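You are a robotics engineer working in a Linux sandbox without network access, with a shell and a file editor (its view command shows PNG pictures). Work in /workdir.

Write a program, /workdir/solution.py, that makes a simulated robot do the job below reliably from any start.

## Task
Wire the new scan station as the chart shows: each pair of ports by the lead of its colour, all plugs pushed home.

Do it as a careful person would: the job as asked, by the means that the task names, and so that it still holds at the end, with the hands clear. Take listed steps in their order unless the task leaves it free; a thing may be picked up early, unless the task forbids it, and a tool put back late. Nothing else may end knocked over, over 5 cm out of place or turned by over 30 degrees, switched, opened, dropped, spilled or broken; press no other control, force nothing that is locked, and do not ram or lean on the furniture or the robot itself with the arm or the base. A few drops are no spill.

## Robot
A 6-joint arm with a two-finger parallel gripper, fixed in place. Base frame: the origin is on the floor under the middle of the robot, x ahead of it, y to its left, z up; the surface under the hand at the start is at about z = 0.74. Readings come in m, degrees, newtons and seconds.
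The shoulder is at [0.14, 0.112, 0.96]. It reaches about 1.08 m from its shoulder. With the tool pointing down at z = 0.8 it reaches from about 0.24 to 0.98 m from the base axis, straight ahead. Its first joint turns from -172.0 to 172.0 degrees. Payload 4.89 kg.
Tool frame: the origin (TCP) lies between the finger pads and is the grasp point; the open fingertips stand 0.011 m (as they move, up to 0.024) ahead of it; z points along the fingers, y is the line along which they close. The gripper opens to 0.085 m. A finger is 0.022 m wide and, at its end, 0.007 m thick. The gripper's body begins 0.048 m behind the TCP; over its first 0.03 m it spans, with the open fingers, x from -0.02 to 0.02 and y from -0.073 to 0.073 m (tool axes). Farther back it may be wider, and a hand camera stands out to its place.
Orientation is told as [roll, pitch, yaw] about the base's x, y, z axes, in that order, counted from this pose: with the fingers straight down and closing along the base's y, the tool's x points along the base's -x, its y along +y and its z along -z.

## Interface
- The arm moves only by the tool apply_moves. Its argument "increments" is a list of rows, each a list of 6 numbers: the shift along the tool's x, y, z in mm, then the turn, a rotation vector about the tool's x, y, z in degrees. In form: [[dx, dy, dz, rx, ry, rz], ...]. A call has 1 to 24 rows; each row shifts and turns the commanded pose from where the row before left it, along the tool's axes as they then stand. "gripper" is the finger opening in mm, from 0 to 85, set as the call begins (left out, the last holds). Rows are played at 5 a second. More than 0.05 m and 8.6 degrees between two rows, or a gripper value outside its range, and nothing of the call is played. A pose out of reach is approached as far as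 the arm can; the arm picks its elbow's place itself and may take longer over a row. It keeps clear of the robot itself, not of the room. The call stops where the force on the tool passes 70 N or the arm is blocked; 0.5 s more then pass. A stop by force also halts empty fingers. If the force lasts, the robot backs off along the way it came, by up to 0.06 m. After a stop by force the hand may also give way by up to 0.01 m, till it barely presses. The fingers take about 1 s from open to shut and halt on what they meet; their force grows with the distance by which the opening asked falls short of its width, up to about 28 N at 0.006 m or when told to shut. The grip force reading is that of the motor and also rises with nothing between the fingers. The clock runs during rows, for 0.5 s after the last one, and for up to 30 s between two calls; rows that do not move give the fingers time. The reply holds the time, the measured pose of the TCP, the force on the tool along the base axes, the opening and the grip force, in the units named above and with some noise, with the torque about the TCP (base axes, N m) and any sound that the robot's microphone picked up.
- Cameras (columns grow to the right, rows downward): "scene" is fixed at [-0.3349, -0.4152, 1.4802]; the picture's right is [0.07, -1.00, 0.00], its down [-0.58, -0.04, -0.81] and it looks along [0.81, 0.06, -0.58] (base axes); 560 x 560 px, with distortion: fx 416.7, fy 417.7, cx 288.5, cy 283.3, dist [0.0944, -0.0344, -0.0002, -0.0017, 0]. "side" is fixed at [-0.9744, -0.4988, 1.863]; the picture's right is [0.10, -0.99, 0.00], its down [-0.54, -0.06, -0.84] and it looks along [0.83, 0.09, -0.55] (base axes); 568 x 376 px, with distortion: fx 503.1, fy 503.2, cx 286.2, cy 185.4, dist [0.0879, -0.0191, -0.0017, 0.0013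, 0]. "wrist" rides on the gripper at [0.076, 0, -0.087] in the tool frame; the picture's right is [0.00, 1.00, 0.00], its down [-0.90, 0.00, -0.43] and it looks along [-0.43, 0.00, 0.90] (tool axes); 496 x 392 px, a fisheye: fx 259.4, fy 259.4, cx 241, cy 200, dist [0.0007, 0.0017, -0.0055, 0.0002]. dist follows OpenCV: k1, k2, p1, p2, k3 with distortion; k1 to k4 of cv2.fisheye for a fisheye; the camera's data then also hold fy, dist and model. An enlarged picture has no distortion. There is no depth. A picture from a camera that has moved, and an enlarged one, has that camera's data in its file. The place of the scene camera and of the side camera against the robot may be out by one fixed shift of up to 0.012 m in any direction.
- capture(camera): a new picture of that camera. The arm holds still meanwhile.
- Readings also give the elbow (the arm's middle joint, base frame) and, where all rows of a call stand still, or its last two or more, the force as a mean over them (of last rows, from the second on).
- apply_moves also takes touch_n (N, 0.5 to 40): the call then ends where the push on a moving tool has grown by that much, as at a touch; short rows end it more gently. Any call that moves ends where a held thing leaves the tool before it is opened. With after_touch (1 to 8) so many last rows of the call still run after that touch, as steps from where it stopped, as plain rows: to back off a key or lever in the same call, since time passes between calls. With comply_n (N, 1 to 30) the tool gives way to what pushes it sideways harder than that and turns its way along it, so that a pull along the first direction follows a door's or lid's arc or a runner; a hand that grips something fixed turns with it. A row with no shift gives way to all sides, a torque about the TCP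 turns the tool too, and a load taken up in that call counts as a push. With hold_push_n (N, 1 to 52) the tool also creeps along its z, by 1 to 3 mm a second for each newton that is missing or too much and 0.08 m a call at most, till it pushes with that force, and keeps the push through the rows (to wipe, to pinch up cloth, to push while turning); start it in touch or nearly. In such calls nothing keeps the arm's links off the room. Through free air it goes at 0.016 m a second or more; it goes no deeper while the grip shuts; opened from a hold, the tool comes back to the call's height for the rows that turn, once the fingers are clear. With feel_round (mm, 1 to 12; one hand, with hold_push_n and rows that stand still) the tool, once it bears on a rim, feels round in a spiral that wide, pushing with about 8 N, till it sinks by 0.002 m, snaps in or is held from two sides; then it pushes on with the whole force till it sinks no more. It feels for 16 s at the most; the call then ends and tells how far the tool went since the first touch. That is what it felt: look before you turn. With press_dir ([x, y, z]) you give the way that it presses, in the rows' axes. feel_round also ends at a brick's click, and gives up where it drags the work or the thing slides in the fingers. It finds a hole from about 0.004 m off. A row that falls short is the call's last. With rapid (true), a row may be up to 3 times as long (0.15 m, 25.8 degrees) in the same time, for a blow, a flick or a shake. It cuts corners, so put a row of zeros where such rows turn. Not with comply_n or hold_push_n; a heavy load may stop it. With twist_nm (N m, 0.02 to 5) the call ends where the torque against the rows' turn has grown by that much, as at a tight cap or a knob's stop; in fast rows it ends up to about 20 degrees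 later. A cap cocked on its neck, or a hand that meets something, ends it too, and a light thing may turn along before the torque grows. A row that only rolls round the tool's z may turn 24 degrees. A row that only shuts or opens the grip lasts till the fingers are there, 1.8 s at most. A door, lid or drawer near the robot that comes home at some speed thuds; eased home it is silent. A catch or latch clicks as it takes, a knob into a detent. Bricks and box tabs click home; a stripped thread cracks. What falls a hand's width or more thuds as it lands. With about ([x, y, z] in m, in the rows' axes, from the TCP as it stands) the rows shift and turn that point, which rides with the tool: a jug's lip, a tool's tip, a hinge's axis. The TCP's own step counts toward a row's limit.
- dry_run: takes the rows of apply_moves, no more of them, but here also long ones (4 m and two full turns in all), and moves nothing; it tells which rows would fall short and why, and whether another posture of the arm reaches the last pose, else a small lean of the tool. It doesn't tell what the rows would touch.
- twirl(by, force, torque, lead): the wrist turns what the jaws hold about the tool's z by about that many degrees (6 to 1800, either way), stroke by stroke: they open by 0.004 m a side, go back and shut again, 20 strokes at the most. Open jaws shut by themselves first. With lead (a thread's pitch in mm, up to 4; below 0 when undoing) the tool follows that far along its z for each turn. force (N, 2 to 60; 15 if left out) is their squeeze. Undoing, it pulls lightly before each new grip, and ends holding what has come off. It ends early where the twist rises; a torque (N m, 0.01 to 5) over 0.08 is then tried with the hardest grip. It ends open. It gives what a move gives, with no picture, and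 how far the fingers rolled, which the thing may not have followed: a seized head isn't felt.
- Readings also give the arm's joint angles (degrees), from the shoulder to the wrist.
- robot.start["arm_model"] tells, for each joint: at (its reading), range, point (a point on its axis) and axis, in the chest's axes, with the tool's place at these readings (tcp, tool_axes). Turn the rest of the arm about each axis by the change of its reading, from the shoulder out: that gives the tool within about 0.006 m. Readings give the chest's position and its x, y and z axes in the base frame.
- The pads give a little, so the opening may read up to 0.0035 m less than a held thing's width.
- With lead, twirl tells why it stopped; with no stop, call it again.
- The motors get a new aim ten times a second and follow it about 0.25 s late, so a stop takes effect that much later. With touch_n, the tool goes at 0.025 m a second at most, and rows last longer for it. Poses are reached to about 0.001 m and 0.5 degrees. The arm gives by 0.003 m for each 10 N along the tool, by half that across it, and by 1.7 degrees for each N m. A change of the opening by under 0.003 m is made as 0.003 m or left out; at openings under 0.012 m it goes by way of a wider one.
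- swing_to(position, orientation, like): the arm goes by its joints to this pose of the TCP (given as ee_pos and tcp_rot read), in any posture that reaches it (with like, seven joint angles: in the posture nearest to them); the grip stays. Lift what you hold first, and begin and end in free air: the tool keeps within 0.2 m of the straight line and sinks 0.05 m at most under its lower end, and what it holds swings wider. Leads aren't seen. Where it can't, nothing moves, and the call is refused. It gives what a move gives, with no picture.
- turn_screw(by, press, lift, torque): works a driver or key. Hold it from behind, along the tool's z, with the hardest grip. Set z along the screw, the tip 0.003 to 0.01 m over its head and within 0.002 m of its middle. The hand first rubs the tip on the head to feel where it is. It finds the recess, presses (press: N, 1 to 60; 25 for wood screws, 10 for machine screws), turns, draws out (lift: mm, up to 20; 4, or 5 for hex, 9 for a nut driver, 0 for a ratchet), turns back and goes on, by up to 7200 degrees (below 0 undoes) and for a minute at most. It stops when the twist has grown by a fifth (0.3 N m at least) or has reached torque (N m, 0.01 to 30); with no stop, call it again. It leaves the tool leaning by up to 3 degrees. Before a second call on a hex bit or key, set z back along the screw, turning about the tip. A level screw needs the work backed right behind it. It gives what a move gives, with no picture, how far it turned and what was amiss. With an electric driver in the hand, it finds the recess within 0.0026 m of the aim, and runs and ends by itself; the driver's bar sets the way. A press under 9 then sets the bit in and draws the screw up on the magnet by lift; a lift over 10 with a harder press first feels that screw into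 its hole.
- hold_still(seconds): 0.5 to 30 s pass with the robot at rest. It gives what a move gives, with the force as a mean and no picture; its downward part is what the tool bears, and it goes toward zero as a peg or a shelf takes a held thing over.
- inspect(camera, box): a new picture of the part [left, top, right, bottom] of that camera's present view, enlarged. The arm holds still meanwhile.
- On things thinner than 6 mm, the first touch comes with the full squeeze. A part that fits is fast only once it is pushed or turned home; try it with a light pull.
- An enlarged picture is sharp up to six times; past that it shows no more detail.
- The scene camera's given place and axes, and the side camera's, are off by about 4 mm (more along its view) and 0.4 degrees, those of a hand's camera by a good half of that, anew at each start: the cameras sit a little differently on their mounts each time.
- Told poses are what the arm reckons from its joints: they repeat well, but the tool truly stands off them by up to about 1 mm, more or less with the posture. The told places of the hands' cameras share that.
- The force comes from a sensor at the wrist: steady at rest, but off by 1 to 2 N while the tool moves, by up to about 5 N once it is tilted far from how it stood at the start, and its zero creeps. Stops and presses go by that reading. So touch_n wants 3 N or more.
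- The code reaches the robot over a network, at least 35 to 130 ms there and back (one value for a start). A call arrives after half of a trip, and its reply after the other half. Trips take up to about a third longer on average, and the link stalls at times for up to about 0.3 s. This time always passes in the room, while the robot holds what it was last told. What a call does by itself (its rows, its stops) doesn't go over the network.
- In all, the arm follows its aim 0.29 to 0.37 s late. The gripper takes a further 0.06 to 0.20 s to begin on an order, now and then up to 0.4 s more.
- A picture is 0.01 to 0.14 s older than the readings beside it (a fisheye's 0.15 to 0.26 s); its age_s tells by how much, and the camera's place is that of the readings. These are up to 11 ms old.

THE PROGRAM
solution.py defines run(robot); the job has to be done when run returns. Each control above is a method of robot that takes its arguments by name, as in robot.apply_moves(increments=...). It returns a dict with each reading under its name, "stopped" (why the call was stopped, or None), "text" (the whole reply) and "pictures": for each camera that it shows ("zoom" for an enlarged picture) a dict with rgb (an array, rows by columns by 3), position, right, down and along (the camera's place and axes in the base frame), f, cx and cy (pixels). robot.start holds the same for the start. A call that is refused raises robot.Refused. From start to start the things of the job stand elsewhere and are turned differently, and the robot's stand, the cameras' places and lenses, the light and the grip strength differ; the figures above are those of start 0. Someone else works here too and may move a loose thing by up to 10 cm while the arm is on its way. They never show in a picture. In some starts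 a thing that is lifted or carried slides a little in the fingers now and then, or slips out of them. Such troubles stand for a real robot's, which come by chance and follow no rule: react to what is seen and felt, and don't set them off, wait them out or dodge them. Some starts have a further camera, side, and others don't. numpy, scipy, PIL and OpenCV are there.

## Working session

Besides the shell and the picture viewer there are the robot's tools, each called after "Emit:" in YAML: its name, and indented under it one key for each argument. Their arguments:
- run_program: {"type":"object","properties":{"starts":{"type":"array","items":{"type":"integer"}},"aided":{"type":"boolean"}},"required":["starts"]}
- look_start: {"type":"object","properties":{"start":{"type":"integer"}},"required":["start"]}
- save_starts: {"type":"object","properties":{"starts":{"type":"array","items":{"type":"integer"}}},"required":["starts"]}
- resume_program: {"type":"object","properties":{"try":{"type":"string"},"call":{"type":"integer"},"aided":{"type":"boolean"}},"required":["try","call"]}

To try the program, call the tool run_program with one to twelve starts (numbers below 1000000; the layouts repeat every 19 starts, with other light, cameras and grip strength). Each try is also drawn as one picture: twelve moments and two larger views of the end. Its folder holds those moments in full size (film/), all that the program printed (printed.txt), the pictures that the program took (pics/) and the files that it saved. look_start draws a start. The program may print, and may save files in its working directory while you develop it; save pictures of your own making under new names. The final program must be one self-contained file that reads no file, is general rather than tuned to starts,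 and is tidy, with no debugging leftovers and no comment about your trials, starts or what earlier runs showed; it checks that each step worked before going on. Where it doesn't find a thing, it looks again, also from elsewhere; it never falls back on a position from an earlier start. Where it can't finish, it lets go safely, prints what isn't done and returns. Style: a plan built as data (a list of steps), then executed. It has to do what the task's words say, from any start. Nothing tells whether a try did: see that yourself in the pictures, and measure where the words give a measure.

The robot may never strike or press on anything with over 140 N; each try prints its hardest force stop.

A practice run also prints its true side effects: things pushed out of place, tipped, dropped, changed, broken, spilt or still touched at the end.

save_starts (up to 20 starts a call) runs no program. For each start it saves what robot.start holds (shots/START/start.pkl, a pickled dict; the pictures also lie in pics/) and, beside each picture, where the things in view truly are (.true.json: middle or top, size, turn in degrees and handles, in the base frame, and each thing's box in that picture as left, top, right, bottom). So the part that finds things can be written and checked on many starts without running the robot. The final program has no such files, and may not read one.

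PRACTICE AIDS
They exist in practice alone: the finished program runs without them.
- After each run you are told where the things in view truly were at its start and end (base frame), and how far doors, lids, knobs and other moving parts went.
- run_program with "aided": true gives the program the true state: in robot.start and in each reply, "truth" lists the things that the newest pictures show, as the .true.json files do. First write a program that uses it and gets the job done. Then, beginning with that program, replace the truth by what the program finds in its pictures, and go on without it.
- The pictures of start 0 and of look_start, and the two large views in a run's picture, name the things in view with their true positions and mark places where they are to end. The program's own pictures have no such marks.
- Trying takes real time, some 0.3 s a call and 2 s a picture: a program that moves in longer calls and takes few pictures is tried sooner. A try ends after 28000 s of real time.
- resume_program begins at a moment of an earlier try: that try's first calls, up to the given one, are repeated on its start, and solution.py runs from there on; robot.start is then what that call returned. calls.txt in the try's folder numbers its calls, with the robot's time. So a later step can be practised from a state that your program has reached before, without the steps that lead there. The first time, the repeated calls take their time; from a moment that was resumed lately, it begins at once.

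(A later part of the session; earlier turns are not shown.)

```bash
cd /workdir && cat src/m_main.py src/z_debug.py
```

```text
# ------------------------------------------------------------------------------ the job

AHEAD = 90.0
CARRY_HEIGHT = 72 * MM
CLEAR_HEIGHT = 0.16
STIFFNESS = 3.1 / MM
FIRST_PUSH, HARDEST_PUSH, LAST_PUSH = 24.0, 38.0, 17.0
GRIPS_PER_PORT = 6
TUGS_PER_GRIP = 3
ROUNDS = 80


@dataclass(frozen=True)
class Step:
    """One step of a plan: a method of Job and its arguments."""
    action: object
    arguments: tuple = ()


@dataclass
class Effort:
    """What has been tried for a port: grips on its plug, places tugged at, and whether the last grip was hindered."""
    grips: int = 0
    tugs: list = field(default_factory=list)
    hindered: bool = False


def firm(held):
    """Whether enough of a plug lies between the pads at this pose in the tool's frame."""
    return held.p[0] > -12 * MM and held.p[2] < FINGERTIP + 4.5 * MM


class Job:
    """What is known of the station, and the steps that can be taken at it."""

    def __init__(self, robot):
        self.start = robot.start
        self.hand = Hand(robot)
        self.leads = []
        self.plugged = {}
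        self.unseated = {}
        self.unchecked = set()
        self.efforts = {port: Effort() for port in PORTS}
        self.table = None

    def execute(self, plan):
        for step in plan:
            step.action(self, *step.arguments)

    def travel(self, goal, **options):
        """Goes to a pose by way of a height at which the hand is clear of everything."""
        hand = self.hand
        height = max(CLEAR_HEIGHT, min(hand.pose.p[2], goal.p[2]))
        ways = [hand.within_reach(pose.shifted(UP * (height - pose.p[2])))
                for pose in (hand.pose, goal) if pose.p[2] < height - 0.01]
        hand.go(*ways, goal, **options)

    def look_down(self, aim, distance, radius, below=-20):
        self.travel(self.hand.facing(np.array(aim), hand_axes(AHEAD, 0), distance, below))
        return self.hand.zoom(np.array(aim), radius)

    # ---- getting to know the station

    def find_station(self):
        hand = self.hand
        views = [View(picture) for picture in self.start["pictures"].values()]
        for x in (0.0, -0.12, 0.12):
            station, _ = rough_station(views)
            hand.work_in(hand.base * station)
            hand.go(hand.facing([x, -0.02, 0], hand_axes(AHEAD, 0), 0.55), opening=0.085)
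            view = hand.picture()
            views.append(view.at(hand.base.inverse() * view.pose))
            station, score = rough_station(views[-1:], station)
            dbg("rough", score)
            if score > 0.3:
                hand.work_in(hand.base * station)
                middle = np.array([x, 0, PORT_HEIGHT])
                hand.go(hand.facing(middle, hand_axes(AHEAD, 25), 0.3))
                row = match_row(hand.zoom(middle, 0.15), HERE)
                if row is not None:
                    return hand.work_in(row)
        raise Trouble("the station was not found")

    def measure_ports(self):
        hand = self.hand
        for distance in (0.26, 0.22):
            views, sightings = [], []
            for x, swing, tilt in ((-0.11, 0, 20), (-0.25, 30, 15), (-0.285, 0, 20), (-0.15, -30, 40),
                                   (0.084, 0, 20), (0.15, 30, 40), (0.27, 0, 20), (0.22, -30, 15)):
                aim = np.array([x, 0, PORT_HEIGHT])
                hand.go(hand.facing(aim, hand_axes(AHEAD + swing, tilt), distance))
                views.append(hand.zoom(aim, 0.125))
                found = {port: find_port(views[-1], HERE, port, 7 * MM) for port in PORTS}
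                sightings.append({port: views[-1].pixels(place) for port, place in found.items() if place is not None})
            station, fix, _ = adjust(HERE, views, sightings)
            hand.work_in(station)
            hand.fix = hand.fix * fix
            dbg("station", hand.base.inverse().p / MM, yaw_of(hand.base.inverse().R), "fix", hand.fix.p / MM, np.degrees(Rotation.from_matrix(hand.fix.R).as_rotvec()), "rot", [len(s) for s in sightings])
            if sum(map(len, sightings)) >= 2 * len(PORTS):
                return
        raise Trouble("the ports could not be measured")

    def read_chart(self):
        hand = self.hand
        for aside, tilt, distance, radius in ((0, 40, 0.5, 0.25), (0, 35, 0.55, 0.34),
                                              (-0.1, 40, 0.55, 0.34), (0.1, 45, 0.55, 0.34)):
            aim = CHART + [aside, 0, 0]
            self.travel(hand.facing(aim, hand_axes(AHEAD, tilt), distance, -4))
            costs = chart_costs(hand.zoom(aim, radius))
            self.leads = [] if costs is None else chart_leads(costs) or []
            dbg("chart", [(l.colour, l.ports[0].name, l.ports[1].name) for l in self.leads])
            if self.leads:
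                return
        raise Trouble("the chart could not be read")

    def survey(self, aside, below):
        """Maps the table; returns the map and the loose plug for each open port whose plug shows."""
        places = sorted((0.33, 0.02, -0.3), reverse=self.hand.pose.p[0] > 0)
        views = [self.look_down((x + aside, -0.15, 0), 0.45, 0.2, below) for x in places]
        table, loose = TableMap(views, self.leads, self.plugged), {}
        self.table = table.table
        for lead in self.leads:
            loose.update(match_plugs(lead, table.plugs(lead, self.elusive(lead)), self.plugged))
        return table, {port: plug for port, plug in loose.items() if self.efforts[port].grips < GRIPS_PER_PORT}

    def elusive(self, lead):
        return any(self.efforts[port].grips > 1 for port in lead.ports if port not in self.plugged)

    def check_ports(self):
        """Looks at the ports that are in doubt, to see which plugs are home."""
        if "pop" in self.hand.heard:
            self.hand.heard.discard("pop")
            self.unchecked |= set(self.plugged)
        for middle in sorted((-0.256, 0.0, 0.264), reverse=self.hand.pose.p[0] > 0):
            jobs = [(lead, port) for lead in self.leads for port in lead.ports
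                    if port in self.unchecked and abs(port.x - middle) < 0.1]
            view = self.look_down((middle, -0.06, 0), 0.3, 0.115) if jobs else None
            for lead, port in jobs:
                plug, gap = self.plug_in_port(view, lead, port)
                if port not in self.plugged or gap > 1.5 * MM:
                    plug, gap = self.plug_in_port(self.look_down(plug_at(port).p, 0.2, 0.04, -15), lead, port)
                if port not in self.plugged or gap > 2 * MM:
                    self.plugged.pop(port, None)
                    if plug is not None:
                        self.unseated[port] = plug
                self.unchecked.discard(port)

    def plug_in_port(self, view, lead, port):
        """The pose of the plug that a view shows in a port, or None, and how far it stands out."""
        picture = PlugPicture(view, lead, self.table, FRONT)
        plug, support = fit_plug(picture, plug_at(port), IN_PORT)
        dbg(" in port", port.name, (plug.p - plug_at(port).p) / MM, ANG(plug.R), support); SHOW(picture, plug)
        return (plug, plug_at(port).p[1] - plug.p[1]) if support > 0.55 else (None, np.inf)

    # ---- handling a plug

    def examine(self, lead, near):
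        """Looks at a loose plug from above; returns its pose, the map round it, and the camera's place."""
        view = self.look_down((near[0], min(near[1] - 0.03, -0.07), 0), 0.3, 0.13)
        table = TableMap([view], self.leads, self.plugged)
        plugs = [plug for plug in table.plugs(lead, self.elusive(lead)) if np.linalg.norm(plug.p - near) < 25 * MM]
        if not plugs:
            raise Trouble(f"the {lead.colour} plug is not where it was")
        picture = PlugPicture(view, lead, table.table)
        plug, support = fit_plug(picture, plugs[0], FROM_ABOVE)
        dbg(" above", plug.p / MM, ANG(plug.R), support, "moved", (plug.p - near) / MM); SHOW(picture, plug)
        self.table = table.table
        return plug if support > 0.4 else plugs[0], table, view.pose.p

    def descend(self, grip):
        """Lowers the open fingers to a grip, feeling for anything that stops them short of it."""
        hand = self.hand
        hand.go(grip.nudged([0, 0, -17, 0, 0, 0]), step=CARRY, within=1 * MM)
        hand.play(hand.rows([grip], 3 * MM) + [STILL] * 2, touch_n=6)
        dbg(" landed", hand.stopped is None, (hand.pose.p - grip.p) / MM)
        if np.linalg.norm(hand.pose.p - grip.p) > 2.5 * MM:
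            raise Trouble("a finger landed on something")

    def let_go(self, width):
        """Opens the fingers a little and draws them up along their length."""
        hand = self.hand
        hand.grip(width + PLAY)
        hand.go(hand.pose.nudged([0, 0, -48, 0, 0, 0]), step=CARRY, opening=width + PLAY)

    def tug(self, tug):
        """Takes a lead by its cord or by a plug's tip and draws it over the table."""
        hand = self.hand
        self.travel(tug.grip.nudged([0, 0, -48, 0, 0, 0]), opening=tug.width + PLAY)
        try:
            self.descend(tug.grip)
            if not hand.grip(0) or hand.opening < 1 * MM:
                raise Trouble("the fingers missed the lead")
            dbg(" cord", hand.opening / MM)
            lift = (7 if tug.place else 4) * MM * UP
            hand.go(tug.grip.shifted(lift), tug.end.shifted(lift), tug.end.shifted(lift / 3), step=CAREFUL)
        finally:
            self.let_go(max(tug.width, hand.opening))

    def pick(self, lead, poses, tilt, raised):
        """Grips a plug, which has about one of these poses, after a close look; returns its pose in the tool's frame."""
        hand, kind = self.hand, lead.kind
        self.travel(grip_pose(poses[0], kind.height, tilt).nudged([0, 0, -48, 0, 0, 0]), opening=kind.width + PLAY)
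        picture = PlugPicture(hand.zoom(poses[0].p, 0.036), lead, self.table)
        plug, support = best_fit(picture, poses, ON_TABLE)
        dbg(" close", plug.p / MM, ANG(plug.R), support); fit_plug(picture, plug, ON_TABLE); SHOW(picture, plug)
        if support < 0.55:
            raise Trouble(f"the {lead.colour} plug does not show clearly")
        self.descend(grip_pose(plug, kind.height, tilt, raised))
        shut = hand.grip(0)
        held = hand.pose.inverse() * plug
        dbg(" grip", hand.opening / MM, held.p / MM)
        if not (shut and hand.holds(kind.width) and firm(held)):
            raise Trouble(f"the fingers do not hold the {lead.colour} plug well")
        hand.go(hand.pose.shifted(2 * MM * UP - 22 * MM * unit(plug.R[:, 0] * [1, 1, 0])), step=CAREFUL)
        ahead = unit(held.R[:, 0] * [1, 0, 1])
        return Pose(held.p * [1, 0, 1], np.array([ahead, [0, 1, 0], np.cross(ahead, [0, 1, 0])]).T)

    def carry(self, held, goal):
        """Takes the held plug back from the fronts, over the other plugs and down to a pose."""
        hand = self.hand
        plug = hand.pose * held
        back = plug.shifted([0, min(0, -45 * MM - plug.p[1]), 0])
        over = Pose(np.array([goal.p[0], min(goal.p[1], -60 * MM), CARRY_HEIGHT]), goal.R)
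        path = back, back.shifted(UP * (CARRY_HEIGHT - back.p[2])), over, goal
        hand.go(*[pose * held.inverse() for pose in path], step=CARRY)

    def measure_held(self, lead, port, held):
        """Measures how the plug sits in the fingers; returns that pose and the picture."""
        hand = self.hand
        guess = hand.pose * held
        view = hand.zoom(guess([4 * MM, 0, 0]), 0.03)
        picture = PlugPicture(view, lead, self.table, SIDES)
        plug, support = best_fit(picture, [guess.nudged([0, 0, 0, 0, droop, 0]) for droop in (0, 15, -15)], IN_HAND)
        change = guess.inverse() * plug  # DEV
        dbg(" held", change.p / MM, ANG(change.R), support); fit_plug(picture, plug, IN_HAND); SHOW(picture, plug)
        if not hand.holds(lead.kind.width) or support < 0.6:
            raise Trouble(f"the {lead.colour} plug does not show in the fingers")
        seat = hand.pose.inverse() * plug
        home = plug_at(port) * seat.inverse()
        fits = 7 < np.degrees(np.arcsin(home.R[1, 2])) < 45 and home([-11 * MM, 0, FINGERTIP])[1] < -1.5 * MM
        if not (firm(seat) and fits):
            raise Trouble(f"the {lead.colour} plug has slid in the fingers")
        return seat, view

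    def push_home(self, kind, held):
        """Pushes the plug into the port ahead of it, eases off, and tells whether it snapped home."""
        hand = self.hand
        free = hand.force
        hand.heard.discard("snap")

        def depth():
            return (hand.pose * held)([BODY / 2 + kind.tip, 0, 0])[1]

        def push():
            return (free - hand.force)[1]

        hand.shift([0, 8 * MM, 0], 2 * MM)
        dbg(" push", depth() / MM, hand.force - free, hand.heard)
        for _ in range(10):
            limit = LAST_PUSH if "snap" in hand.heard else HARDEST_PUSH if depth() > 3 * MM else FIRST_PUSH
            if push() > limit - 4 or depth() > kind.tip + 5 * MM:
                break
            hand.shift([0, min(5 * MM, (limit - push()) / STIFFNESS), 0], 2 * MM)
            dbg(" push", depth() / MM, hand.force - free, hand.heard)
        for _ in range(3):
            if push() < 4:
                break
            hand.shift([0, (2 - push()) / STIFFNESS, 0], 4 * MM)
            dbg(" ease", depth() / MM, hand.force - free, hand.heard)
        return "snap" in hand.heard

    def insert(self, lead, port, held):
        hand = self.hand
        self.carry(held, plug_at(port, 16 * MM))
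        for lift in (0, 1.2 * MM, -1.2 * MM):
            held, view = self.measure_held(lead, port, held)
            seen = find_port(view, HERE, port, 2.5 * MM)
            offset = lift * UP + (0 if seen is None else seen - port_place(port))
            dbg(" port", seen is not None, offset / MM)
            hand.go(plug_at(port, 3 * MM).shifted(offset) * held.inverse(), step=CAREFUL, within=0.35 * MM)
            self.unchecked.add(port)
            if self.push_home(lead.kind, held):
                self.plugged[port] = lead.colour
                self.unchecked.discard(port)
                return
            hand.go(plug_at(port, 16 * MM) * held.inverse(), step=CAREFUL)
        raise Trouble(f"the {lead.colour} plug does not go into {port.name}")

    def lay_down(self, lead, held, place):
        """Puts the held plug back on the table, feeling for it."""
        hand = self.hand
        goal = lying([place.p[0], min(place.p[1], -80 * MM)], yaw_of(place.R), lead.kind.height)
        self.carry(held, goal.shifted(18 * MM * UP))
        hand.shift(-17.5 * MM * UP, 3 * MM, touch_n=4)

    def plug_in(self, lead, port, poses, tilt, raised=False):
        """Takes a plug to its port; if that fails, leaves it on the table."""
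        held, effort = None, self.efforts[port]
        try:
            effort.hindered = True
            held = self.pick(lead, poses, tilt, raised)
            effort.hindered = False
            self.insert(lead, port, held)
        except Trouble:
            if held is not None and self.hand.squeeze > 10 and self.hand.opening > CABLE:
                self.lay_down(lead, held, poses[0])
            raise
        finally:
            self.let_go(lead.kind.width)

    # ---- the steps of the wiring

    def connect(self, lead, port, near):
        """Plugs in a loose plug or, if the fingers have no room there, draws it into the open."""
        dbg("==", lead.colour, port.name, near / MM)
        effort = self.efforts[port]
        effort.grips += 1
        plug, table, eye = self.examine(lead, near)
        tilt, room = Clutter(table, lead, plug).choose(plug, lead.kind.width, lead.kind.height, PLUG_TILTS)
        dbg(" room", tilt, room / MM, effort)
        if (room < 0.5 * MM or effort.hindered) and len(effort.tugs) < TUGS_PER_GRIP * effort.grips:
            tug = choose_tug(lead, plug, table, effort.tugs)
            if tug is not None:
                effort.grips, effort.hindered = effort.grips - 1, False
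                effort.tugs.append(tug.place)
                return self.tug(tug)
        if tilt is None:
            raise Trouble(f"there is no room to grip the {lead.colour} plug")
        self.plug_in(lead, port, propped(plug, eye), tilt, raised=room < -1 * MM)

    def reseat(self, lead, port):
        """Takes a plug that stands out of its port and plugs it in afresh."""
        dbg("==", lead.colour, port.name, "reseat")
        self.efforts[port].grips += 1
        self.unchecked.add(port)
        self.plug_in(lead, port, [self.unseated.pop(port)], PLUG_TILTS[0])

    def open_ports(self):
        return [(lead, port) for lead in self.leads for port in lead.ports
                if port not in self.plugged and self.efforts[port].grips < GRIPS_PER_PORT]

    def wiring_plan(self):
        """The steps that are left as things lie now: unseated plugs first, or else the loose ones."""
        ports = self.open_ports()
        plan = [Step(Job.reseat, (lead, port)) for lead, port in ports if port in self.unseated]
        if plan:
            return plan
        surveys = []
        for aside, below in ((0.0, -22), (0.1, -10), (-0.1, -16)):
            surveys.append(self.survey(aside, below))
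            table, loose = max(surveys, key=lambda survey: len(survey[1]))
            if len(loose) == len(ports):
                break
        if not loose:
            for _, port in ports:
                self.efforts[port].grips += 1
            raise Trouble("a loose plug does not show")
        return [Step(Job.connect, (lead, port, loose[port].p)) for lead, port in wiring_order(self.leads, loose, table)]

    def wire(self):
        """Takes the first step of a fresh plan until a look at all ports leaves nothing to be tried."""
        for _ in range(ROUNDS):
            try:
                if not self.open_ports():
                    self.unchecked |= set(self.plugged)
                self.check_ports()
                if not self.open_ports():
                    return
                self.execute(self.wiring_plan()[:1])
            except Trouble as trouble:
                print(f"Trying again: {trouble}.")
                dbg("TROUBLE", trouble)

    def stand_clear(self):
        self.travel(self.hand.facing(np.array([0, -0.15, 0]), hand_axes(AHEAD, 0), 0.45, -22))


PLAN = (Step(Job.find_station), Step(Job.measure_ports), Step(Job.read_chart), Step(Job.wire), Step(Job.stand_clear))


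def run(robot):
    job = Job(robot)
    try:
        job.execute(PLAN)
    except Trouble as trouble:
        print(f"Stopped: {trouble}.")
    missing = [port.name for port in PORTS if port not in job.plugged]
    print("Not plugged: " + ", ".join(missing) if missing else "All plugs are home.")


# DEV-ONLY recorder
import json as _json, time as _time, traceback as _tb
import sys as _sys
DBG = _sys.stdout
_SHOWN = []
LABELS = []
class _Rec:
    def __init__(s, robot):
        s.robot = robot; s.start = robot.start; s.Refused = robot.Refused; s.log = [("start", {}, s.strip(robot.start))]; s.last = robot.start; s.npic = 0; s.time = 0
    def strip(s, r):
        r = dict(r)
        if r.get("pictures"): r["pictures"] = {c: {k: v for k, v in p.items() if k != "rgb"} for c, p in r["pictures"].items()}
        return r
    def __getattr__(s, name):
        def call(**kw):
            r = getattr(s.robot, name)(**kw); s.log.append((name, kw, s.strip(r))); s.last = r; s.time = r.get('time', s.time)
            if r.get("pictures"): s.npic += 1
            return r
        return call
_run = run
def run(robot):
    global REC, DBG
    REC = _Rec(robot)
    if getattr(robot, "offline", False) is not True: DBG = open("dbg.txt", "w")
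    try:
        _run(REC)
    finally:
        if getattr(robot, "offline", False) is not True:
            with open("log.json", "w") as f: _json.dump(REC.log, f, default=lambda o: np.asarray(o).tolist())
            SAVE_SHOWN("")
def SAVE_SHOWN(prefix):
    for k in range(0, len(_SHOWN), 24):
        ims = _SHOWN[k:k + 24]; ims = ims + [0 * ims[0]] * (-len(ims) % 6)
        cv2.imwrite(f"{prefix}fits{k // 24}.png", np.vstack([np.hstack(ims[i:i + 6]) for i in range(0, len(ims), 6)])[..., ::-1])
def dbg(*a):
    with np.printoptions(suppress=True, linewidth=200):
        print(f"[c{len(REC.log) - 1} t{REC.time:.0f}]", *[np.round(x, 2) if isinstance(x, (np.ndarray, float, np.floating)) else x for x in a], file=DBG)
    DBG.flush()
def ANG(R):
    return np.round(Rotation.from_matrix(R).as_euler('ZYX', degrees=True), 1)
def SHOW(P, pose, label=None):
    v = P.view; im = np.clip(255 * (v.rgb * 1.4 / 255) ** 0.75, 0, 255).astype(np.uint8).copy()
    uv, pixel = P.drawn
    c = v.pixels(pose.p); r = 0.032 / pixel; s = 150 / r
    im = cv2.warpAffine(im, np.array([[s, 0, 150 - s * c[0]], [0, s, 150 - s * c[1]]]), (300, 300), flags=cv2.INTER_CUBIC)
    to = lambda q: np.clip((q - c) * s + 150, -999, 999)
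    for q, ww in zip(to(uv), P.part): cv2.circle(im, (int(q[0] * 16), int(q[1] * 16)), 14, (0, 255, 255) if ww > 0.5 else (255, 0, 255), -1, cv2.LINE_AA, 4)
    k = P.kind; tip = [(BODY / 2 + k.tip, a * k.tip_size[0] / 2, b * k.tip_size[1] / 2) for a, b in ((1, 1), (1, -1), (-1, -1), (-1, 1))]
    cv2.polylines(im, [(to(v.pixels(pose(tip))) * 16).astype(np.int32)], True, (255, 128, 0), 1, cv2.LINE_AA, 4)
    cv2.putText(im, label or f"c{len(REC.log) - 1}", (3, 14), 0, 0.5, (255, 0, 255), 1)
    _SHOWN.append(im)
```

```bash
cd /workdir && cat src/c_ports.py src/d_plugs.py
```

```text
# ------------------------------------------------------------------ measuring the ports

def port_place(port):
    return np.array([port.x, 0.0, PORT_HEIGHT])


def port_template(port, cell, softness):
    """A port as seen from the front: a dark opening in a light rim."""
    half = [int((size / 2 + 1.8 * MM) / cell) for size in port.kind.hole]
    x, y = np.meshgrid(*[(np.arange(8 * n + 4) - 4 * n - 1.5) * cell / 4 for n in half])
    width, height = port.kind.hole
    if port.kind is DC:
        out = np.hypot(x, y) - width / 2
    else:
        out = np.maximum(abs(x) - width / 2, abs(y) - height / 2)
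    image = np.where(out < 0, 0, np.where(out < 0.7 * MM, 1, 0.1 if port.dark else 1)).astype(np.float32)
    image = cv2.resize(image, (2 * half[0] + 1, 2 * half[1] + 1), interpolation=cv2.INTER_AREA)
    return blur(image, softness / cell)


def port_scores(view, station, port, reach, cell, softness):
    """How much each spot of the front within reach of the port's place looks like that port."""
    template = port_template(port, cell, softness)
    n = int(reach / cell)
    rows, cols = n + template.shape[0] // 2, n + template.shape[1] // 2
    corner = station(port_place(port) + [-cols * cell, 0, rows * cell])
    image, _ = view.plane(corner, station.R[:, 0] * cell, -station.R[:, 2] * cell, (2 * rows + 1, 2 * cols + 1))
    return cv2.matchTemplate(blur(grey(image), 0.5 * softness / cell), template, cv2.TM_CCOEFF_NORMED)


def find_port(view, station, port, reach):
    """The port's place on the front in the base frame, or None if it does not show."""
    cell = 0.15 * MM
    if not view.holds(view.pixels(station(port_place(port))), 12):
        return None
    scores = port_scores(view, station, port, reach, cell, 0.3 * MM)
    score, spot = peak(scores)
    x, y = (spot - len(scores) // 2) * cell
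    return station(port_place(port) + [x, 0, -y]) if score > 0.62 else None


def match_row(view, station):
    """Moves a rough pose of the station to where the whole row of ports fits the picture."""
    cell, reach = 0.4 * MM, 45 * MM
    dx, dy, yaw = np.meshgrid(np.arange(-24, 24.1, 0.8) * MM, np.arange(-20, 20.1, 0.8) * MM,
                              np.radians(np.arange(-3, 3.1, 0.3)), indexing="ij")
    eye = station.inverse()(view.pose.p)
    ports = [port for port in PORTS if view.holds(view.pixels(station(port_place(port))), 35)]
    total = 0
    for port in ports:
        scores = port_scores(view, station, port, reach, cell, 0.6 * MM)
        scale = -eye[1] / (dy + yaw * port.x - eye[1])
        x = eye[0] + (port.x + dx - eye[0]) * scale - port.x
        z = (PORT_HEIGHT - eye[2]) * (scale - 1)
        spots = np.stack([x, -z], -1).reshape(len(dx), -1, 2) / cell + len(scores) // 2
        total = total + sample(scores, spots).ravel()
    if len(ports) < 4 or total.max() < 0.55 * len(ports):
        return None
    best = np.argmax(total)
    return station.nudged([dx.flat[best] / MM, dy.flat[best] / MM, 0, 0, 0, np.degrees(yaw.flat[best])])


def adjust(station, views, sightings):
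    """Fits the station's pose and the hand camera's error on its mount to sighted ports.

    Each view also gets a small shift of its own, as the arm stands a little off its readings.
    Returns the station, the camera's correction and those shifts (base frame).
    """
    def unpack(x):
        shifts = x[10:].reshape(-1, 3) * MM
        return station.nudged([*x[:3], 0, 0, x[3]]), HERE.nudged(x[4:10]), shifts

    def misfit(x):
        pose, fix, shifts = unpack(x)
        errors = [(view.pixels(pose([port_place(port) for port in seen]), (view.pose * fix).shifted(shift))
                   - list(seen.values())).ravel() / 0.3
                  for view, seen, shift in zip(views, sightings, shifts) if seen]
        return np.concatenate([*errors, x[:4] / [30, 30, 0.7, 5], x[4:7] / 2.0, x[7:10] / 0.25, x[10:] / 0.4])

    return unpack(least_squares(misfit, np.zeros(10 + 3 * len(views)), loss="soft_l1").x)


# -------------------------------------------------------------------- seeing the plugs
# A plug's frame has its origin in the middle of the body, x toward the tip and z up.

# Tints as log(red / green) and log(blue / green), counted from the table's tint.
TINTS = {"blue": (-0.45, 0.67), "green": (-0.62, -0.31), "red": (0.86, 0.10), "yellow": (0.08, -0.95)}
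NEUTRAL = np.array([-0.075, 0.17])
COLOURS = ("black", "blue", "red", "green", "yellow", "white")
ROUNDING = 2 * MM


def ramp(values, low, high):
    return np.clip((values - low) / (high - low), 0, 1).astype(np.float32)


def tint_and_shade(rgb, table):
    """Tint and log brightness of pixels, with the table's colour taken as plain."""
    logs = np.log(rgb * (table.mean(-1, keepdims=True) / table) + 6)
    return logs[..., [0, 2]] - logs[..., 1:2], logs.mean(-1)


def tinted(tint, colour):
    """How surely each tint is that of a coloured lead."""
    strength = np.linalg.norm(TINTS[colour])
    along = tint @ np.array(TINTS[colour]) / strength
    least = 0.36 if colour == "blue" else 0.18
    return ramp(along, least, least + 0.16) * ramp(along / (np.linalg.norm(tint, axis=-1) + 1e-6), 0.8, 0.9)


def colour_maps(view):
    """For a view from above: how surely each pixel shows each lead, and the table's colour."""
    rgb = blur(view.rgb, 0.8)
    top = np.zeros(rgb.shape[:2], np.uint8)
    x = np.clip(view.pose.p[0] + np.array([-0.4, 0.4]), *TABLE_X)
    corners = view.pixels([(x[i], TABLE_Y[j], 0) for i, j in ((0, 0), (1, 0), (1, 1), (0, 1))])
    cv2.fillConvexPoly(top, np.clip(corners, -9999, 9999).astype(np.int32), 1)
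    overall = np.median(rgb[top > 0], 0) + 1
    tint, _ = tint_and_shade(rgb, overall)
    bare = top * (np.linalg.norm(tint, axis=-1) < 0.2) * (tint @ unit(NEUTRAL) < 0.09)
    bare = cv2.erode(cv2.medianBlur(bare, 3), np.ones((3, 3), np.uint8)).astype(np.float32)[..., None]
    sums = blur(np.dstack([rgb * bare, bare]), 7 * MM * view.picture["f"] / view.pose.p[2])
    table = (sums[..., :3] + 0.01 * overall) / (sums[..., 3:] + 0.01)
    tint, shade = tint_and_shade(rgb, table)
    shade = shade - np.log(table.mean(-1) + 6)
    maps = {colour: tinted(tint, colour) for colour in TINTS}
    neutral = ramp(np.linalg.norm(tint - NEUTRAL, axis=-1), 0.24, 0.15)
    neutral *= 1 - cv2.dilate(maps["blue"], np.ones((5, 5), np.uint8))
    maps["black"] = neutral * ramp(tint[..., 1] - 0.12 * shade, 0.08, 0.16) * ramp(shade, -0.08, -0.28)
    maps["white"] = neutral * ramp(tint[..., 1], 0.0, 0.06) * ramp(shade, 0.08, 0.22)
    return np.dstack([maps[colour] for colour in COLOURS]), overall


def plug_template(kind, heading, cell):
    """Weights that sum to one over a plug and its cord lying free, and to less elsewhere."""
    n = int(46 * MM / cell)
    y, x = np.mgrid[-n:n + 1, -n:n + 1] * cell
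    along, across = np.moveaxis(np.dstack([x, y]) @ turn("z", heading)[:2, :2], -1, 0)
    across, side = abs(across), kind.width / 2
    body = (abs(along) < BODY / 2) & (across < side)
    cord = (along < -BODY / 2) & (along > -42 * MM) & (across < CABLE / 2)
    beside = (abs(along) < BODY / 2 + 5 * MM) & (across > side + MM) & (across < side + 5 * MM)
    ends = (abs(abs(along) - BODY / 2 - 3.5 * MM) < 2.5 * MM) & (across > 4.5 * MM) & (across < side + MM)
    ahead = (along > BODY / 2 + kind.tip + 2 * MM) & (along < 42 * MM) & (across < 3 * MM)
    zones = ((body, 0.8), (cord, 0.2), (beside, -0.3), (ends, -0.12), (ahead, -0.1))
    return sum(zone * (weight / zone.sum()) for zone, weight in zones).astype(np.float32)


def spot_plugs(chance, kind, cell, count):
    """The likeliest plugs in a map of one colour, as (score, column, row, heading)."""
    headings = np.arange(0, 360, 7.5)
    scores = np.array([cv2.filter2D(chance, -1, plug_template(kind, heading, cell),
                                    borderType=cv2.BORDER_CONSTANT) for heading in headings])
    best, found = scores.max(0), []
    for _ in range(count):
        row, col = np.unravel_index(np.argmax(best), best.shape)
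        if best[row, col] < 0.45:
            break
        found.append((best[row, col], col, row, headings[np.argmax(scores[:, row, col])]))
        mask = (plug_template(kind, found[-1][3], cell) > 0).astype(np.uint8)
        rows, cols = np.nonzero(cv2.dilate(mask, np.ones((int(10 * MM / cell),) * 2, np.uint8)))
        best[np.clip(rows + row - len(mask) // 2, 0, best.shape[0] - 1),
             np.clip(cols + col - len(mask) // 2, 0, best.shape[1] - 1)] = 0
    return found


def outline(kind, eye):
    """Points where sight lines from the eye graze a plug, and the way outward at each."""
    half = np.array([BODY, kind.width, kind.height]) / 2 - ROUNDING
    marks = []
    for axis, first, second in itertools.product(range(3), (-1, 1), (-1, 1)):
        others = [k for k in range(3) if k != axis]
        corner = np.zeros(3)
        corner[others] = half[others] * [first, second]
        if np.sum((eye - corner)[others] * [first, second] > 0) == 1:
            way = np.eye(3)[axis]
            out = unit(np.cross(way, eye - corner))
            out *= np.sign(out @ np.sign(corner))
            marks += [(corner + t * half[axis] * way + ROUNDING * out, out)
                      for t in np.linspace(-1, 1, int(2 * half[axis] / MM) + 1)]
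    for corner in box_corners(-half, half):
        side = unit(np.cross([1, 0, 0], eye - corner))
        for angle in np.radians(np.arange(11.25, 360, 22.5)):
            out = np.cos(angle) * side + np.sin(angle) * unit(np.cross(side, eye - corner))
            if np.all(out * corner > 0):
                marks.append((corner + ROUNDING * out, out))

    def behind_boot(point):
        sight = unit(point - eye)
        nearest = point - sight * (point[1:] @ sight[1:]) / (sight[1:] @ sight[1:])
        return point[0] < -half[0] and -2 * BODY < nearest[0] < 0 and np.linalg.norm(nearest[1:]) < 4.0 * MM

    marks = [mark for mark in marks if not behind_boot(mark[0])]
    side = unit(np.cross([1, 0, 0], eye))
    for back, sign in itertools.product([*np.arange(1, 9.5, 1.0), *np.arange(11.5, 18, 1.5)], (-1, 1)):
        radius = (3.8 - 0.1 * back) * MM if back < BOOT / MM else CABLE / 2
        point = np.array([-BODY / 2 - back * MM, 0, 0]) + sign * radius * side
        line = point + unit(point - eye) * np.arange(-30, 31)[:, None] * MM
        if not np.all(abs(line) < half + ROUNDING + 0.5 * MM, axis=1).any():
            marks.append((point, sign * side))
    return np.array(marks).transpose(1, 0, 2)


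class PlugPicture:
    """A close view, prepared for finding the edges of a lead's plug.

    hidden lists where its body shows no edge: a direction in its frame and the cosine round that.
    """
    STEP = 0.1 * MM

    def __init__(self, view, lead, table, hidden=()):
        self.view, self.colour, self.kind, self.hidden = view, lead.colour, lead.kind, hidden
        self.rgb = blur(view.rgb, 0.7)
        tint = tint_and_shade(blur(view.rgb, 1.2), table)[0]
        self.chance = tinted(tint, lead.colour) if lead.colour in TINTS else tint @ NEUTRAL / (NEUTRAL @ NEUTRAL)

    def edges(self, pose, reach):
        """Looks across the outline of a plug at this pose, as far as reach to either side.

        Returns how far each outline point moves outward (m) per mm and degree of a nudge,
        and along each line both how much it looks like the plug's edge and the raw slope.
        """
        view = self.view
        points, outward = outline(self.kind, pose.inverse()(view.pose.p))
        for direction, limit in self.hidden:
            free = (outward @ direction < limit) | (points[:, 0] < -BODY / 2)
            points, outward = points[free], outward[free]
        uv = view.pixels(pose(points))
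        normal = (view.pixels(pose(points + outward * self.STEP)) - uv)
        pixel = self.STEP / np.linalg.norm(normal, axis=1).mean()
        motion = np.stack([np.sum((view.pixels(pose.nudged(nudge)(points)) - uv) * normal, 1)
                           for nudge in np.eye(6)], 1) * self.STEP / np.sum(normal ** 2, 1)[:, None]
        lines = uv[:, None] + normal[:, None] * np.arange(-int(reach / self.STEP), int(reach / self.STEP) + 1)[:, None]
        asides = [normal[:, None, ::-1] * [k, -k] for k in range(-4, 5, 2)]
        rgb, chance = (np.mean([sample(image, lines + aside) for aside in asides], 0)
                       for image in (self.rgb, self.chance.astype(np.float32)))
        sharp, soft = max(0.5 * pixel / self.STEP, 0.7), max(3 * pixel, 0.6 * MM) / self.STEP
        slope = (ndimage.gaussian_filter1d(rgb, sharp, 1, order=1, mode="nearest")
                 - ndimage.gaussian_filter1d(rgb, soft, 1, order=1, mode="nearest"))
        level = ndimage.gaussian_filter1d(rgb.mean(-1), soft, 1, mode="nearest") + 15
        size = np.linalg.norm(slope, axis=2)
        contrast = size / level * pixel / self.STEP
        drop = -2.5 * soft * ndimage.gaussian_filter1d(chance, soft, 1, order=1, mode="nearest")
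        if self.colour in TINTS:
            likeness = ramp(drop, 0.1, 0.5)
        else:
            expected = slope.mean(-1) * (1 if self.colour == "black" else -1) > 0
            likeness = np.where(expected, 1, 0.35 if self.colour == "black" else 0.6) * (0.7 + 0.3 * ramp(drop, 0, 0.5))
        crest = size / (ndimage.maximum_filter1d(size, 2 * int(0.6 * soft) + 1, 1) + 1e-6)
        self.drawn = uv, pixel  # DEV
        return motion, likeness * crest * contrast / (contrast + 0.025) * view.holds(lines, 2), size


@dataclass(frozen=True)
class Doubt:
    """By how much a pose is usually out and at the most, as three shifts (mm) and turns (degrees).

    grids tells in which order these are searched: three of them at a time, with the count of steps.
    """
    usual: tuple
    most: tuple
    grids: tuple


SIDEWAYS, LENGTHWISE = ((1, 5, 3), (31, 19, 7)), ((0, 2, 4), (45, 17, 17))
FROM_ABOVE = Doubt((3, 3, 0.1, 0.3, 0.3, 5), (6, 4.5, 0, 0, 0, 9), (SIDEWAYS, LENGTHWISE))
ON_TABLE = Doubt((1, 1, 0.5, 2, 1.2, 1.5), (4, 3, 5, 18, 16, 5), (SIDEWAYS, LENGTHWISE))
IN_HAND = Doubt((0.7, 0.5, 0.5, 1, 1.5, 0.8), (9, 1.5, 5, 12, 14, 3), (LENGTHWISE, SIDEWAYS))
IN_PORT = Doubt((2, 1, 0.2, 1, 0.5, 3), (9, 3, 0, 0, 0, 9), (SIDEWAYS, LENGTHWISE))
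SIDES = (((0, 1, 0), 0.75), ((0, -1, 0), 0.75))
FRONT = (((1, 0, 0), 0.3),)


def fit_plug(picture, prior, doubt):
    """Fits a plug's pose to its outline, first over grids of nudges and then finely.

    Returns the pose and the share of the outline that lies on an edge.
    """
    step, cell = np.zeros(6), PlugPicture.STEP

    def unusual(x):
        return np.log1p((x / doubt.usual) ** 2)

    for share, (axes, counts) in itertools.product((1, 0.28), doubt.grids):
        motion, likeness, _ = picture.edges(prior.nudged(step), 12 * MM * share)
        likeness = ndimage.maximum_filter1d(likeness, 5 if share == 1 else 3, 1)
        grid = list(itertools.product(*[np.unique(np.linspace(-share, share, count) * doubt.most[axis])
                                        for axis, count in zip(axes, counts)]))
        nudges = np.zeros((len(grid), 6))
        nudges[:, axes] = grid
        length = likeness.shape[1]
        places = np.clip(np.rint(nudges @ motion.T / cell).astype(int) + length // 2, 0, length - 1)
        scores = likeness[np.arange(len(motion)), places].sum(1) - 0.8 * unusual(step + nudges).sum(1)
        step = step + nudges[np.argmax(scores)]
    loose = np.array(doubt.most) > 0
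    for _ in range(2):
        motion, likeness, size = picture.edges(prior.nudged(step), 2.5 * MM)
        motion, each = motion * loose, np.arange(len(motion))
        offsets = np.arange(likeness.shape[1]) - likeness.shape[1] // 2
        best = np.clip(np.argmax(likeness * np.exp(-0.5 * (offsets / 5) ** 2), 1), 1, len(offsets) - 2)
        before, here, after = (size[each, best + k] for k in (-1, 0, 1))
        between = np.clip(0.5 * (before - after) / np.minimum(before - 2 * here + after, -1e-6), -1, 1)
        gaps, weights = (offsets[best] + between) * cell, ramp(likeness[each, best], 0.1, 0.5)

        def misfit(x):
            miss = (motion @ x[:6] + x[6] * MM - gaps) / (0.2 * MM)
            return np.r_[0.6 * weights * np.sign(miss) * np.sqrt(np.log1p(miss ** 2)),
                         np.sign(step + x[:6]) * np.sqrt(unusual(step + x[:6])), x[6] / 0.2]

        *nudge, bloom = least_squares(misfit, np.zeros(7), max_nfev=40).x
        step = step + nudge
    fitting = weights * (abs(motion @ nudge + bloom * MM - gaps) < 0.45 * MM)
    picture.bloom = bloom  # DEV
    picture.part = fitting  # DEV
    return prior.nudged(step), fitting.mean()


def best_fit(picture, priors, doubt):
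    """Fits from one prior after the other till a fit is good; a later one has to be clearly better."""
    best = None
    for prior in priors:
        fit = fit_plug(picture, prior, doubt)
        if best is None or fit[1] > best[1] + 0.12:
            best = fit
        if best[1] > 0.85:
            break
    return best


def propped(plug, eye):
    """A plug as it was seen from the eye, flat at first and then as its cord may prop it up."""
    way = (eye - plug.p) / (eye - plug.p)[2]
    return [plug.shifted(way * rise * MM).nudged([0, 0, 0, 0, droop, 0])
            for rise, droop in ((0, 0), (3, 14), (7, 28), (9, -10), (15, 15), (22, 0), (22, 28), (33, 3))]
```

```bash
cd /workdir && cat src/e_chart.py src/e_table.py src/f_hand.py
```

```text
# --------------------------------------------------------------------- reading the chart

CHART = np.array([0.32, 0.26, 0.17])
ROW_PITCH = 0.303


def chart_bars(rgb):
    """For each colour, the left and right end of its bar in an upright picture of the chart."""
    bright = rgb[grey(rgb) > np.percentile(grey(rgb), 85)]
    tint, _ = tint_and_shade(blur(rgb, 1.0), np.median(bright, 0) + 1)
    bars = {}
    for colour in TINTS:
        mask = (tinted(tint, colour) * (np.linalg.norm(tint, axis=-1) > 0.6 * np.linalg.norm(TINTS[colour]))) > 0.5
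        count, labels, stats, _ = cv2.connectedComponentsWithStats(mask.astype(np.uint8))
        slim = [k for k in range(1, count) if stats[k, 2] > 40 and 3.5 < stats[k, 2] / stats[k, 3] < 7]
        if not slim:
            return None
        points = np.argwhere(labels == max(slim, key=lambda k: stats[k, 4]))[:, ::-1]
        way = np.linalg.eigh(np.cov(points.T))[1][:, 1]
        way, middle = way * np.sign(way[0]), points.mean(0)
        bars[colour] = middle + np.outer(np.percentile((points - middle) @ way, [0.5, 99.5]), way)
    ends = np.array(list(bars.values()))
    length = np.median(np.linalg.norm(ends[:, 1] - ends[:, 0], axis=1))
    heights = ends[..., 1].mean(1)
    rows = np.rint((heights - heights.min()) / (ROW_PITCH * length)).astype(int)
    if len(set(rows)) < len(rows) or rows.max() >= len(COLOURS):
        return None
    pitch, first = np.polyfit(rows, ends.reshape(len(rows), -1), 1).reshape(2, 2, 2)
    others = [first + row * pitch for row in range(rows.max() + 1 - len(COLOURS), len(COLOURS)) if row not in rows]

    def contrast(bar):
        patch = chart_patch(grey(rgb), bar, 0.25, 0.75)
        return patch[abs(np.arange(len(patch)) - len(patch) // 2) < 2].mean() / patch[[6, 7, -8, -7]].mean()

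    bars = {colour: first + row * pitch for colour, row in zip(bars, rows)}
    return {**bars, "black": min(others, key=contrast), "white": max(others, key=contrast)}


def chart_patch(image, bar, start, stop):
    """The part of a bar's row between two places, counted in lengths of the bar from its left end."""
    along, across = np.meshgrid(np.arange(start, stop, 1 / 128), np.arange(-16, 17) / 128)
    way = bar[1] - bar[0]
    return sample(image, bar[0] + along[..., None] * way + across[..., None] * [-way[1], way[0]])


def writing(ink):
    """A label's two words, each cut to its letters and brought to one size, column by column."""
    rows, cols = (np.nonzero(profile > share * profile.max())[0]
                  for profile, share in ((ink.mean(1), 0.3), (ink.max(0), 0.45)))
    words = np.split(cols, [np.argmax(np.diff(cols)) + 1])
    words = [cv2.resize(ink[rows[0]:rows[-1] + 1, word[0]:word[-1] + 1], (width, 16), interpolation=cv2.INTER_AREA)
             for word, width in zip(words, (80, 40))]
    return blur(np.hstack(words), 0.8).T


def lettering(name):
    """A port's name as the chart would print it, whose figure one stands on a foot."""
    canvas = Image.new("L", (700, 100))
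    draw = ImageDraw.Draw(canvas)
    draw.text((10, 10), name.replace(" ", "  "), fill=255, font=ImageFont.load_default(64), stroke_width=2)
    if name.endswith("1"):
        _, _, right, bottom = canvas.getbbox()
        draw.rectangle([right - 22, bottom - 9, right + 10, bottom - 1], fill=255)
    return writing(blur(np.asarray(canvas, np.float32) / 255, 2.0))


def unlikeness(label, letters):
    """How far a label is from a lettering whose letters may stretch a little."""
    costs = np.sum((label[:, None] - letters[None]) ** 2, 2)
    totals = costs[0] + np.r_[0, 1, np.full(len(costs) - 2, np.inf)]
    for column in costs[1:]:
        before = np.r_[np.inf, np.inf, totals]
        totals = column + np.min([before[2:] + 0.4, before[1:-1], before[:-2] + 0.4], 0)
    return totals[-2:].min()


def chart_costs(view):
    """How unlike each port's name the two labels of each colour are, or None if the chart does not show."""
    rgb = np.ascontiguousarray(view.rgb[::-1, ::-1])
    bars = chart_bars(rgb)
    if bars is None:
        return None
    costs, names = [], [lettering(port.name) for port in PORTS]
    for colour, span in itertools.product(COLOURS, ((-1.37, -0.035), (1.035, 2.37))):
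        patch = chart_patch(grey(rgb), bars[colour], *span)
        dark, light = np.percentile(patch, [4, 75])
        ink = ramp(patch, 0.9 * light, min(dark, 0.75 * light))
        ink[:, ndimage.maximum_filter1d(np.minimum(ink[0], ink[-1]), 7) > 0.25] = 0
        if np.sum(ink.max(0) > 0.8) < 30:
            return None
        label = writing(ink)
        LABELS.append(label.T)  # DEV
        costs.append([unlikeness(label, name) for name in names])
    return np.array(costs)


def chart_leads(costs):
    """The leads that the labels name, or None if they cannot be told for sure."""
    _, chosen = linear_sum_assignment(costs)
    own = costs[:, chosen]
    swapped = own + own.T - np.diag(own)[:, None] - np.diag(own) + np.diag(np.full(len(own), np.inf))
    pairs = [tuple(PORTS[k] for k in sorted(pair)) for pair in chosen.reshape(-1, 2)]
    dbg("chart margin", swapped.min(), "worst", np.diag(own).max())
    if swapped.min() < 20 or any(left.kind is not right.kind for left, right in pairs):
        return None
    return [Lead(colour, pair) for colour, pair in zip(COLOURS, pairs)]


# ------------------------------------------------------------------- the map of the table

def plug_at(port, standoff=None):
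    """The pose of a plug that is home in a port, or whose tip stands off from it by so much."""
    back = 0.0 if standoff is None else port.kind.tip + standoff
    return Pose(port_place(port) - [0, BODY / 2 + back, 0], turn("z", 90))


def lying(place, heading, thickness):
    """The pose of a plug or a piece of cord that lies flat on the table."""
    return Pose(np.array([place[0], place[1], thickness / 2]), turn("z", heading))


def cord_height(points, ports):
    """How high a cord's top is at these points, as it hangs from the ports down to the table."""
    heights = np.full(len(points), CABLE)
    for port in ports:
        share = ramp(np.hypot(points[:, 0] - port.x, points[:, 1] + BODY + BOOT), 0, 0.17)
        heights = np.maximum(heights, CABLE + (PORT_HEIGHT - CABLE / 2) * np.cos(share * np.pi / 2) ** 2)
    return heights


class TableMap:
    """The leads' colours laid onto the table in front of the devices, from views from above."""
    CORNER = np.array([TABLE_X[0], TABLE_Y[0], 9 * MM])
    SHAPE = (332, 1300)

    def __init__(self, views, leads, plugged):
        self.plugged = dict(plugged)
        self.maps = np.zeros((*self.SHAPE, len(COLOURS)), np.float32)
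        self.eyes = np.zeros((*self.SHAPE, 3))
        rows, cols = np.indices(self.SHAPE)
        nearest, tables = np.full(self.SHAPE, np.inf), []
        for view in views:
            maps, table = colour_maps(view)
            tables.append(table)
            for port in plugged:
                half = np.array([BODY, port.kind.width, port.kind.height]) / 2 + 3 * MM
                fill(maps, view.pixels(plug_at(port)(box_corners(-half, half))))
            uv = view.pixels(self.CORNER + np.dstack([cols, rows, 0 * rows]) * MM)
            col, row = self.cell(view.pose.p)
            distance = np.where(view.holds(uv), np.hypot(cols - col, rows - row), np.inf)
            take, nearest = distance < nearest, np.minimum(distance, nearest)
            self.maps[take] = np.dstack([sample(maps[..., k], uv) for k in range(len(COLOURS))])[take]
            self.eyes[take] = view.pose.p
        self.table = np.median(tables, 0)
        self.spots = {lead: self.spot(lead, len(set(lead.ports) - set(plugged))) for lead in leads}
        for lead, colour in itertools.product(leads, ("black", "white")):
            half = np.array([BODY, lead.kind.width, 0]) / 2 + [3 * MM, 3 * MM, 0]
            corners = box_corners(-half if colour != lead.colour else half * [1, -1, 0], half + [lead.kind.tip, 0, 0])
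            for plug in self.plugs(lead):
                fill(self.maps[..., COLOURS.index(colour)], self.cell(plug(corners)))

    def cell(self, points):
        return (np.asarray(points)[..., :2] - self.CORNER[:2]) / MM

    def of(self, colour):
        return self.maps[..., COLOURS.index(colour)].copy()

    def spot(self, lead, count):
        """The scores and poses of up to so many of a lead's plugs on the table, the likeliest first."""
        chance = self.of(lead.colour)
        rows, cols = np.nonzero(cv2.blur(chance, (9, 9)) > 0.55)
        if not count or not len(rows):
            return []
        top, left = max(rows.min() - 50, 0), max(cols.min() - 50, 0)
        window = np.s_[top:rows.max() + 50, left:cols.max() + 50]
        hidden = self.maps[window].max(-1) - chance[window]
        spots = spot_plugs(chance[window] + 0.4 * hidden, lead.kind, MM, count)
        dbg(" spots", lead.colour, [round(float(s[0]), 2) for s in spots])
        return [(score, lying(self.CORNER[:2] + np.array([col + left, row + top]) * MM, heading, lead.kind.height))
                for score, col, row, heading in spots]

    def plugs(self, lead, faint=False):
        """The loose plugs of a lead that show well, or also those that show only faintly."""
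        return [plug for score, plug in self.spots[lead] if faint or score > 0.6]

    def cord(self, lead, plug):
        """Follows the cord from a loose plug, also under others; returns poses along it that face the plug."""
        own = self.of(lead.colour)
        chance = blur(np.maximum(own, 0.45 * self.maps.max(-1)), 1.2)
        poses, shown = [plug.nudged([-(BODY / 2 + BOOT) / MM, 0, 0, 0, 0, 0])], 0
        bends = np.arange(-30, 31, 5)
        for k in range(1, 25):
            turned = [poses[-1].nudged([0, 0, 0, 0, 0, bend]) for bend in bends]
            behind = np.array([pose(np.outer([-3, -6, -9, -12, -16], [MM, 0, 0])) for pose in turned])
            scores = sample(chance, self.cell(behind)).mean(1) - 0.003 * abs(bends)
            if scores.max() < 0.2 or k > shown + 12:
                break
            best = turned[np.argmax(scores)]
            poses.append(lying(best([-6 * MM, 0, 0]), yaw_of(best.R), CABLE))
            if sample(own, self.cell([[poses[-1].p]])) > 0.5:
                shown = k
        return poses[1:shown + 1]

    def points(self, lead, plug=None, cord=()):
        """Points on what shows of a lead, leaving out one plug and a stretch of its cord."""
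        mask = (blur(self.of(lead.colour), 0.8) > 0.5).astype(np.uint8)
        if plug is not None:
            col, row = np.clip(self.cell(plug.p).astype(int), 0, np.array(self.SHAPE[::-1]) - 1)
            sight = self.eyes[row, col] - plug.p
            smear = 3.5 * MM + 9 * MM * np.hypot(*sight[:2]) / sight[2]
            half = np.array([BODY / 2 + lead.kind.tip + smear, lead.kind.width / 2 + smear, 0])
            fill(mask, self.cell(plug(box_corners(-half - [20 * MM, 0, 0], half))))
        for piece in cord:
            fill(mask, self.cell(piece(box_corners([-22 * MM, -5 * MM, 0], [6 * MM, 5 * MM, 0]))))
        bodies = cv2.morphologyEx(mask, cv2.MORPH_OPEN, cv2.getStructuringElement(cv2.MORPH_ELLIPSE, (10, 10)))
        rows, cols = 2 * np.array(np.nonzero(mask[::2, ::2]))
        points, eyes = self.CORNER + np.c_[cols, rows, 0 * rows] * MM, self.eyes[rows, cols]
        heights = np.where(bodies[rows, cols], lead.kind.height,
                           cord_height(points, [port for port in lead.ports if port in self.plugged]))
        return eyes + (points - eyes) * ((eyes[:, 2] - heights) / (eyes[:, 2] - points[:, 2]))[:, None]


def fill(image, corners):
    """Blanks the part of an image that lies between the corners."""
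    mask = np.zeros(image.shape[:2], np.uint8)
    cv2.fillConvexPoly(mask, cv2.convexHull(np.rint(np.clip(corners, -9999, 9999)).astype(np.int32)), 1)
    image[mask > 0] = 0

# ----------------------------------------------------------------------------- the hand

DOWN = np.diag([-1.0, 1.0, -1.0])
STILL = [0.0] * 6
FAST, CARRY, CAREFUL = 45 * MM, 22 * MM, 8 * MM
FINGERTIP = 24 * MM


def hand_axes(heading, tilt):
    """Fingers down, the camera behind them, leaning so that they point ahead by tilt (degrees)."""
    return turn("z", heading) @ turn("y", -tilt) @ DOWN


class Hand:
    """The arm, its gripper and its camera, driven by poses in a working frame."""

    def __init__(self, robot):
        self.robot = robot
        self.base, self.fix = HERE, HERE
        self.heard = set()
        self.take(robot.start)
        self.lens = View(robot.start["pictures"]["wrist"])
        self.mount = self.pose.inverse() * self.lens.pose
        chest = Pose(np.array(robot.start["chest position"]), np.array(robot.start["chest axes"]).T)
        self.shoulder = chest(robot.start["arm_model"]["point"][0])

    def work_in(self, frame):
        """Makes a frame, given in the present working frame, the working frame."""
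        self.base = frame.inverse() * self.base
        self.pose = frame.inverse() * self.pose

    def take(self, reply):
        axes = Rotation.from_euler("xyz", reply["tcp_rot"], degrees=True).as_matrix() @ DOWN
        self.pose = self.base * Pose(np.array(reply["ee_pos"], float), axes)
        self.force = self.base.R @ reply["ft_force"]
        self.opening, self.squeeze = reply["gripper_width"], reply["grasp_force"]
        self.stopped = reply["stopped"]
        self.listen(reply)

    def listen(self, reply):
        self.heard |= {sound for sound in ("snap", "pop") if sound in str(reply.get("heard"))}

    @property
    def camera(self):
        return self.pose * self.mount * self.fix

    def slack(self, pose):
        """How much farther the arm could stretch with the tool at this pose."""
        wrist = pose([0, 0, -0.242]) - self.base(self.shoulder)
        return 0.817 - np.hypot(np.sqrt(max(wrist[:2] @ wrist[:2] - 0.13 ** 2, 0)) - 0.1, wrist[2])

    def within_reach(self, pose):
        """The pose, drawn toward the robot as far as the arm needs."""
        inward = unit((self.base(self.shoulder) - pose.p) * [1, 1, 0])
        return pose.shifted(inward * max(0, 1.1 * (0.02 - self.slack(pose))))

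    def rows(self, path, step):
        """Rows that lead along straight lines through the poses of the path."""
        rows, at = [], self.pose
        for goal in path:
            spin = Rotation.from_matrix(at.R.T @ goal.R).as_rotvec()
            shift = goal.p - at.p
            count = int(max(np.linalg.norm(shift) / step, np.degrees(np.linalg.norm(spin)) / 7)) + 1
            for k in range(count):
                axes = at.R @ Rotation.from_rotvec(spin * k / count).as_matrix()
                rows.append([float(v) / count for v in (*(axes.T @ shift / MM), *np.degrees(spin))])
            at = goal
        return rows

    def play(self, rows, **options):
        """Plays the rows and tells whether they ran to their end."""
        for first in range(0, len(rows), 24):
            self.take(self.robot.apply_moves(increments=rows[first:first + 24], **options))
            if self.stopped:
                return False
        return True

    def go(self, *path, step=FAST, within=4 * MM, opening=None):
        """Moves through free air and checks that the hand got there."""
        options = {} if opening is None else {"gripper": float(opening / MM)}
        for _ in range(3):
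            if not self.play(self.rows(path, step) + [STILL] * 2, **options):
                raise Trouble(f"a move was stopped: {self.stopped}")
            miss = np.linalg.norm(self.pose.p - path[-1].p)
            if miss <= within:
                return
            path, step = path[-1:], min(step, CARRY)
        if miss > within + 3 * MM:
            raise Trouble("a pose is out of reach")

    def shift(self, shift, step, **options):
        """Shifts the commanded pose, also under load; tells whether it ran to its end."""
        return self.play(self.rows([self.pose.shifted(shift)], step) + [STILL] * 2, **options)

    def grip(self, opening):
        """Opens or shuts the fingers; tells whether that ran to its end."""
        return self.play([STILL] * 4, gripper=float(opening / MM))

    def holds(self, width):
        return self.squeeze > 10 and abs(self.opening - width) < 1.5 * MM

    def view(self, reply, name):
        self.listen(reply)
        view = View(reply["pictures"][name])
        return view.at(self.base * view.pose * self.fix)

    def picture(self):
        return self.view(self.robot.capture(camera="wrist"), "wrist")

    def zoom(self, point, radius):
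        """An enlarged picture of what lies within the radius of a point."""
        rows, cols = self.lens.rgb.shape[:2]
        angle = np.arctan2(radius, np.linalg.norm(point - self.camera.p))
        half = np.clip(self.lens.picture["f"] * angle, 41, rows / 2 - 1)
        u, v = np.clip(self.lens.pixels(point, self.camera), half, [cols - half, rows - half])
        box = [int(value) for value in (u - half, v - half, u + half, v + half)]
        return self.view(self.robot.inspect(camera="wrist", box=box), "zoom")

    def facing(self, point, axes, distance, below=0.0):
        """The pose from which the camera sees the point that many degrees below its middle."""
        mount = self.mount * self.fix
        sight = axes @ mount.R @ turn("x", -below)[:, 2]
        return self.within_reach(Pose(point - sight * distance - axes @ mount.p, axes))
```

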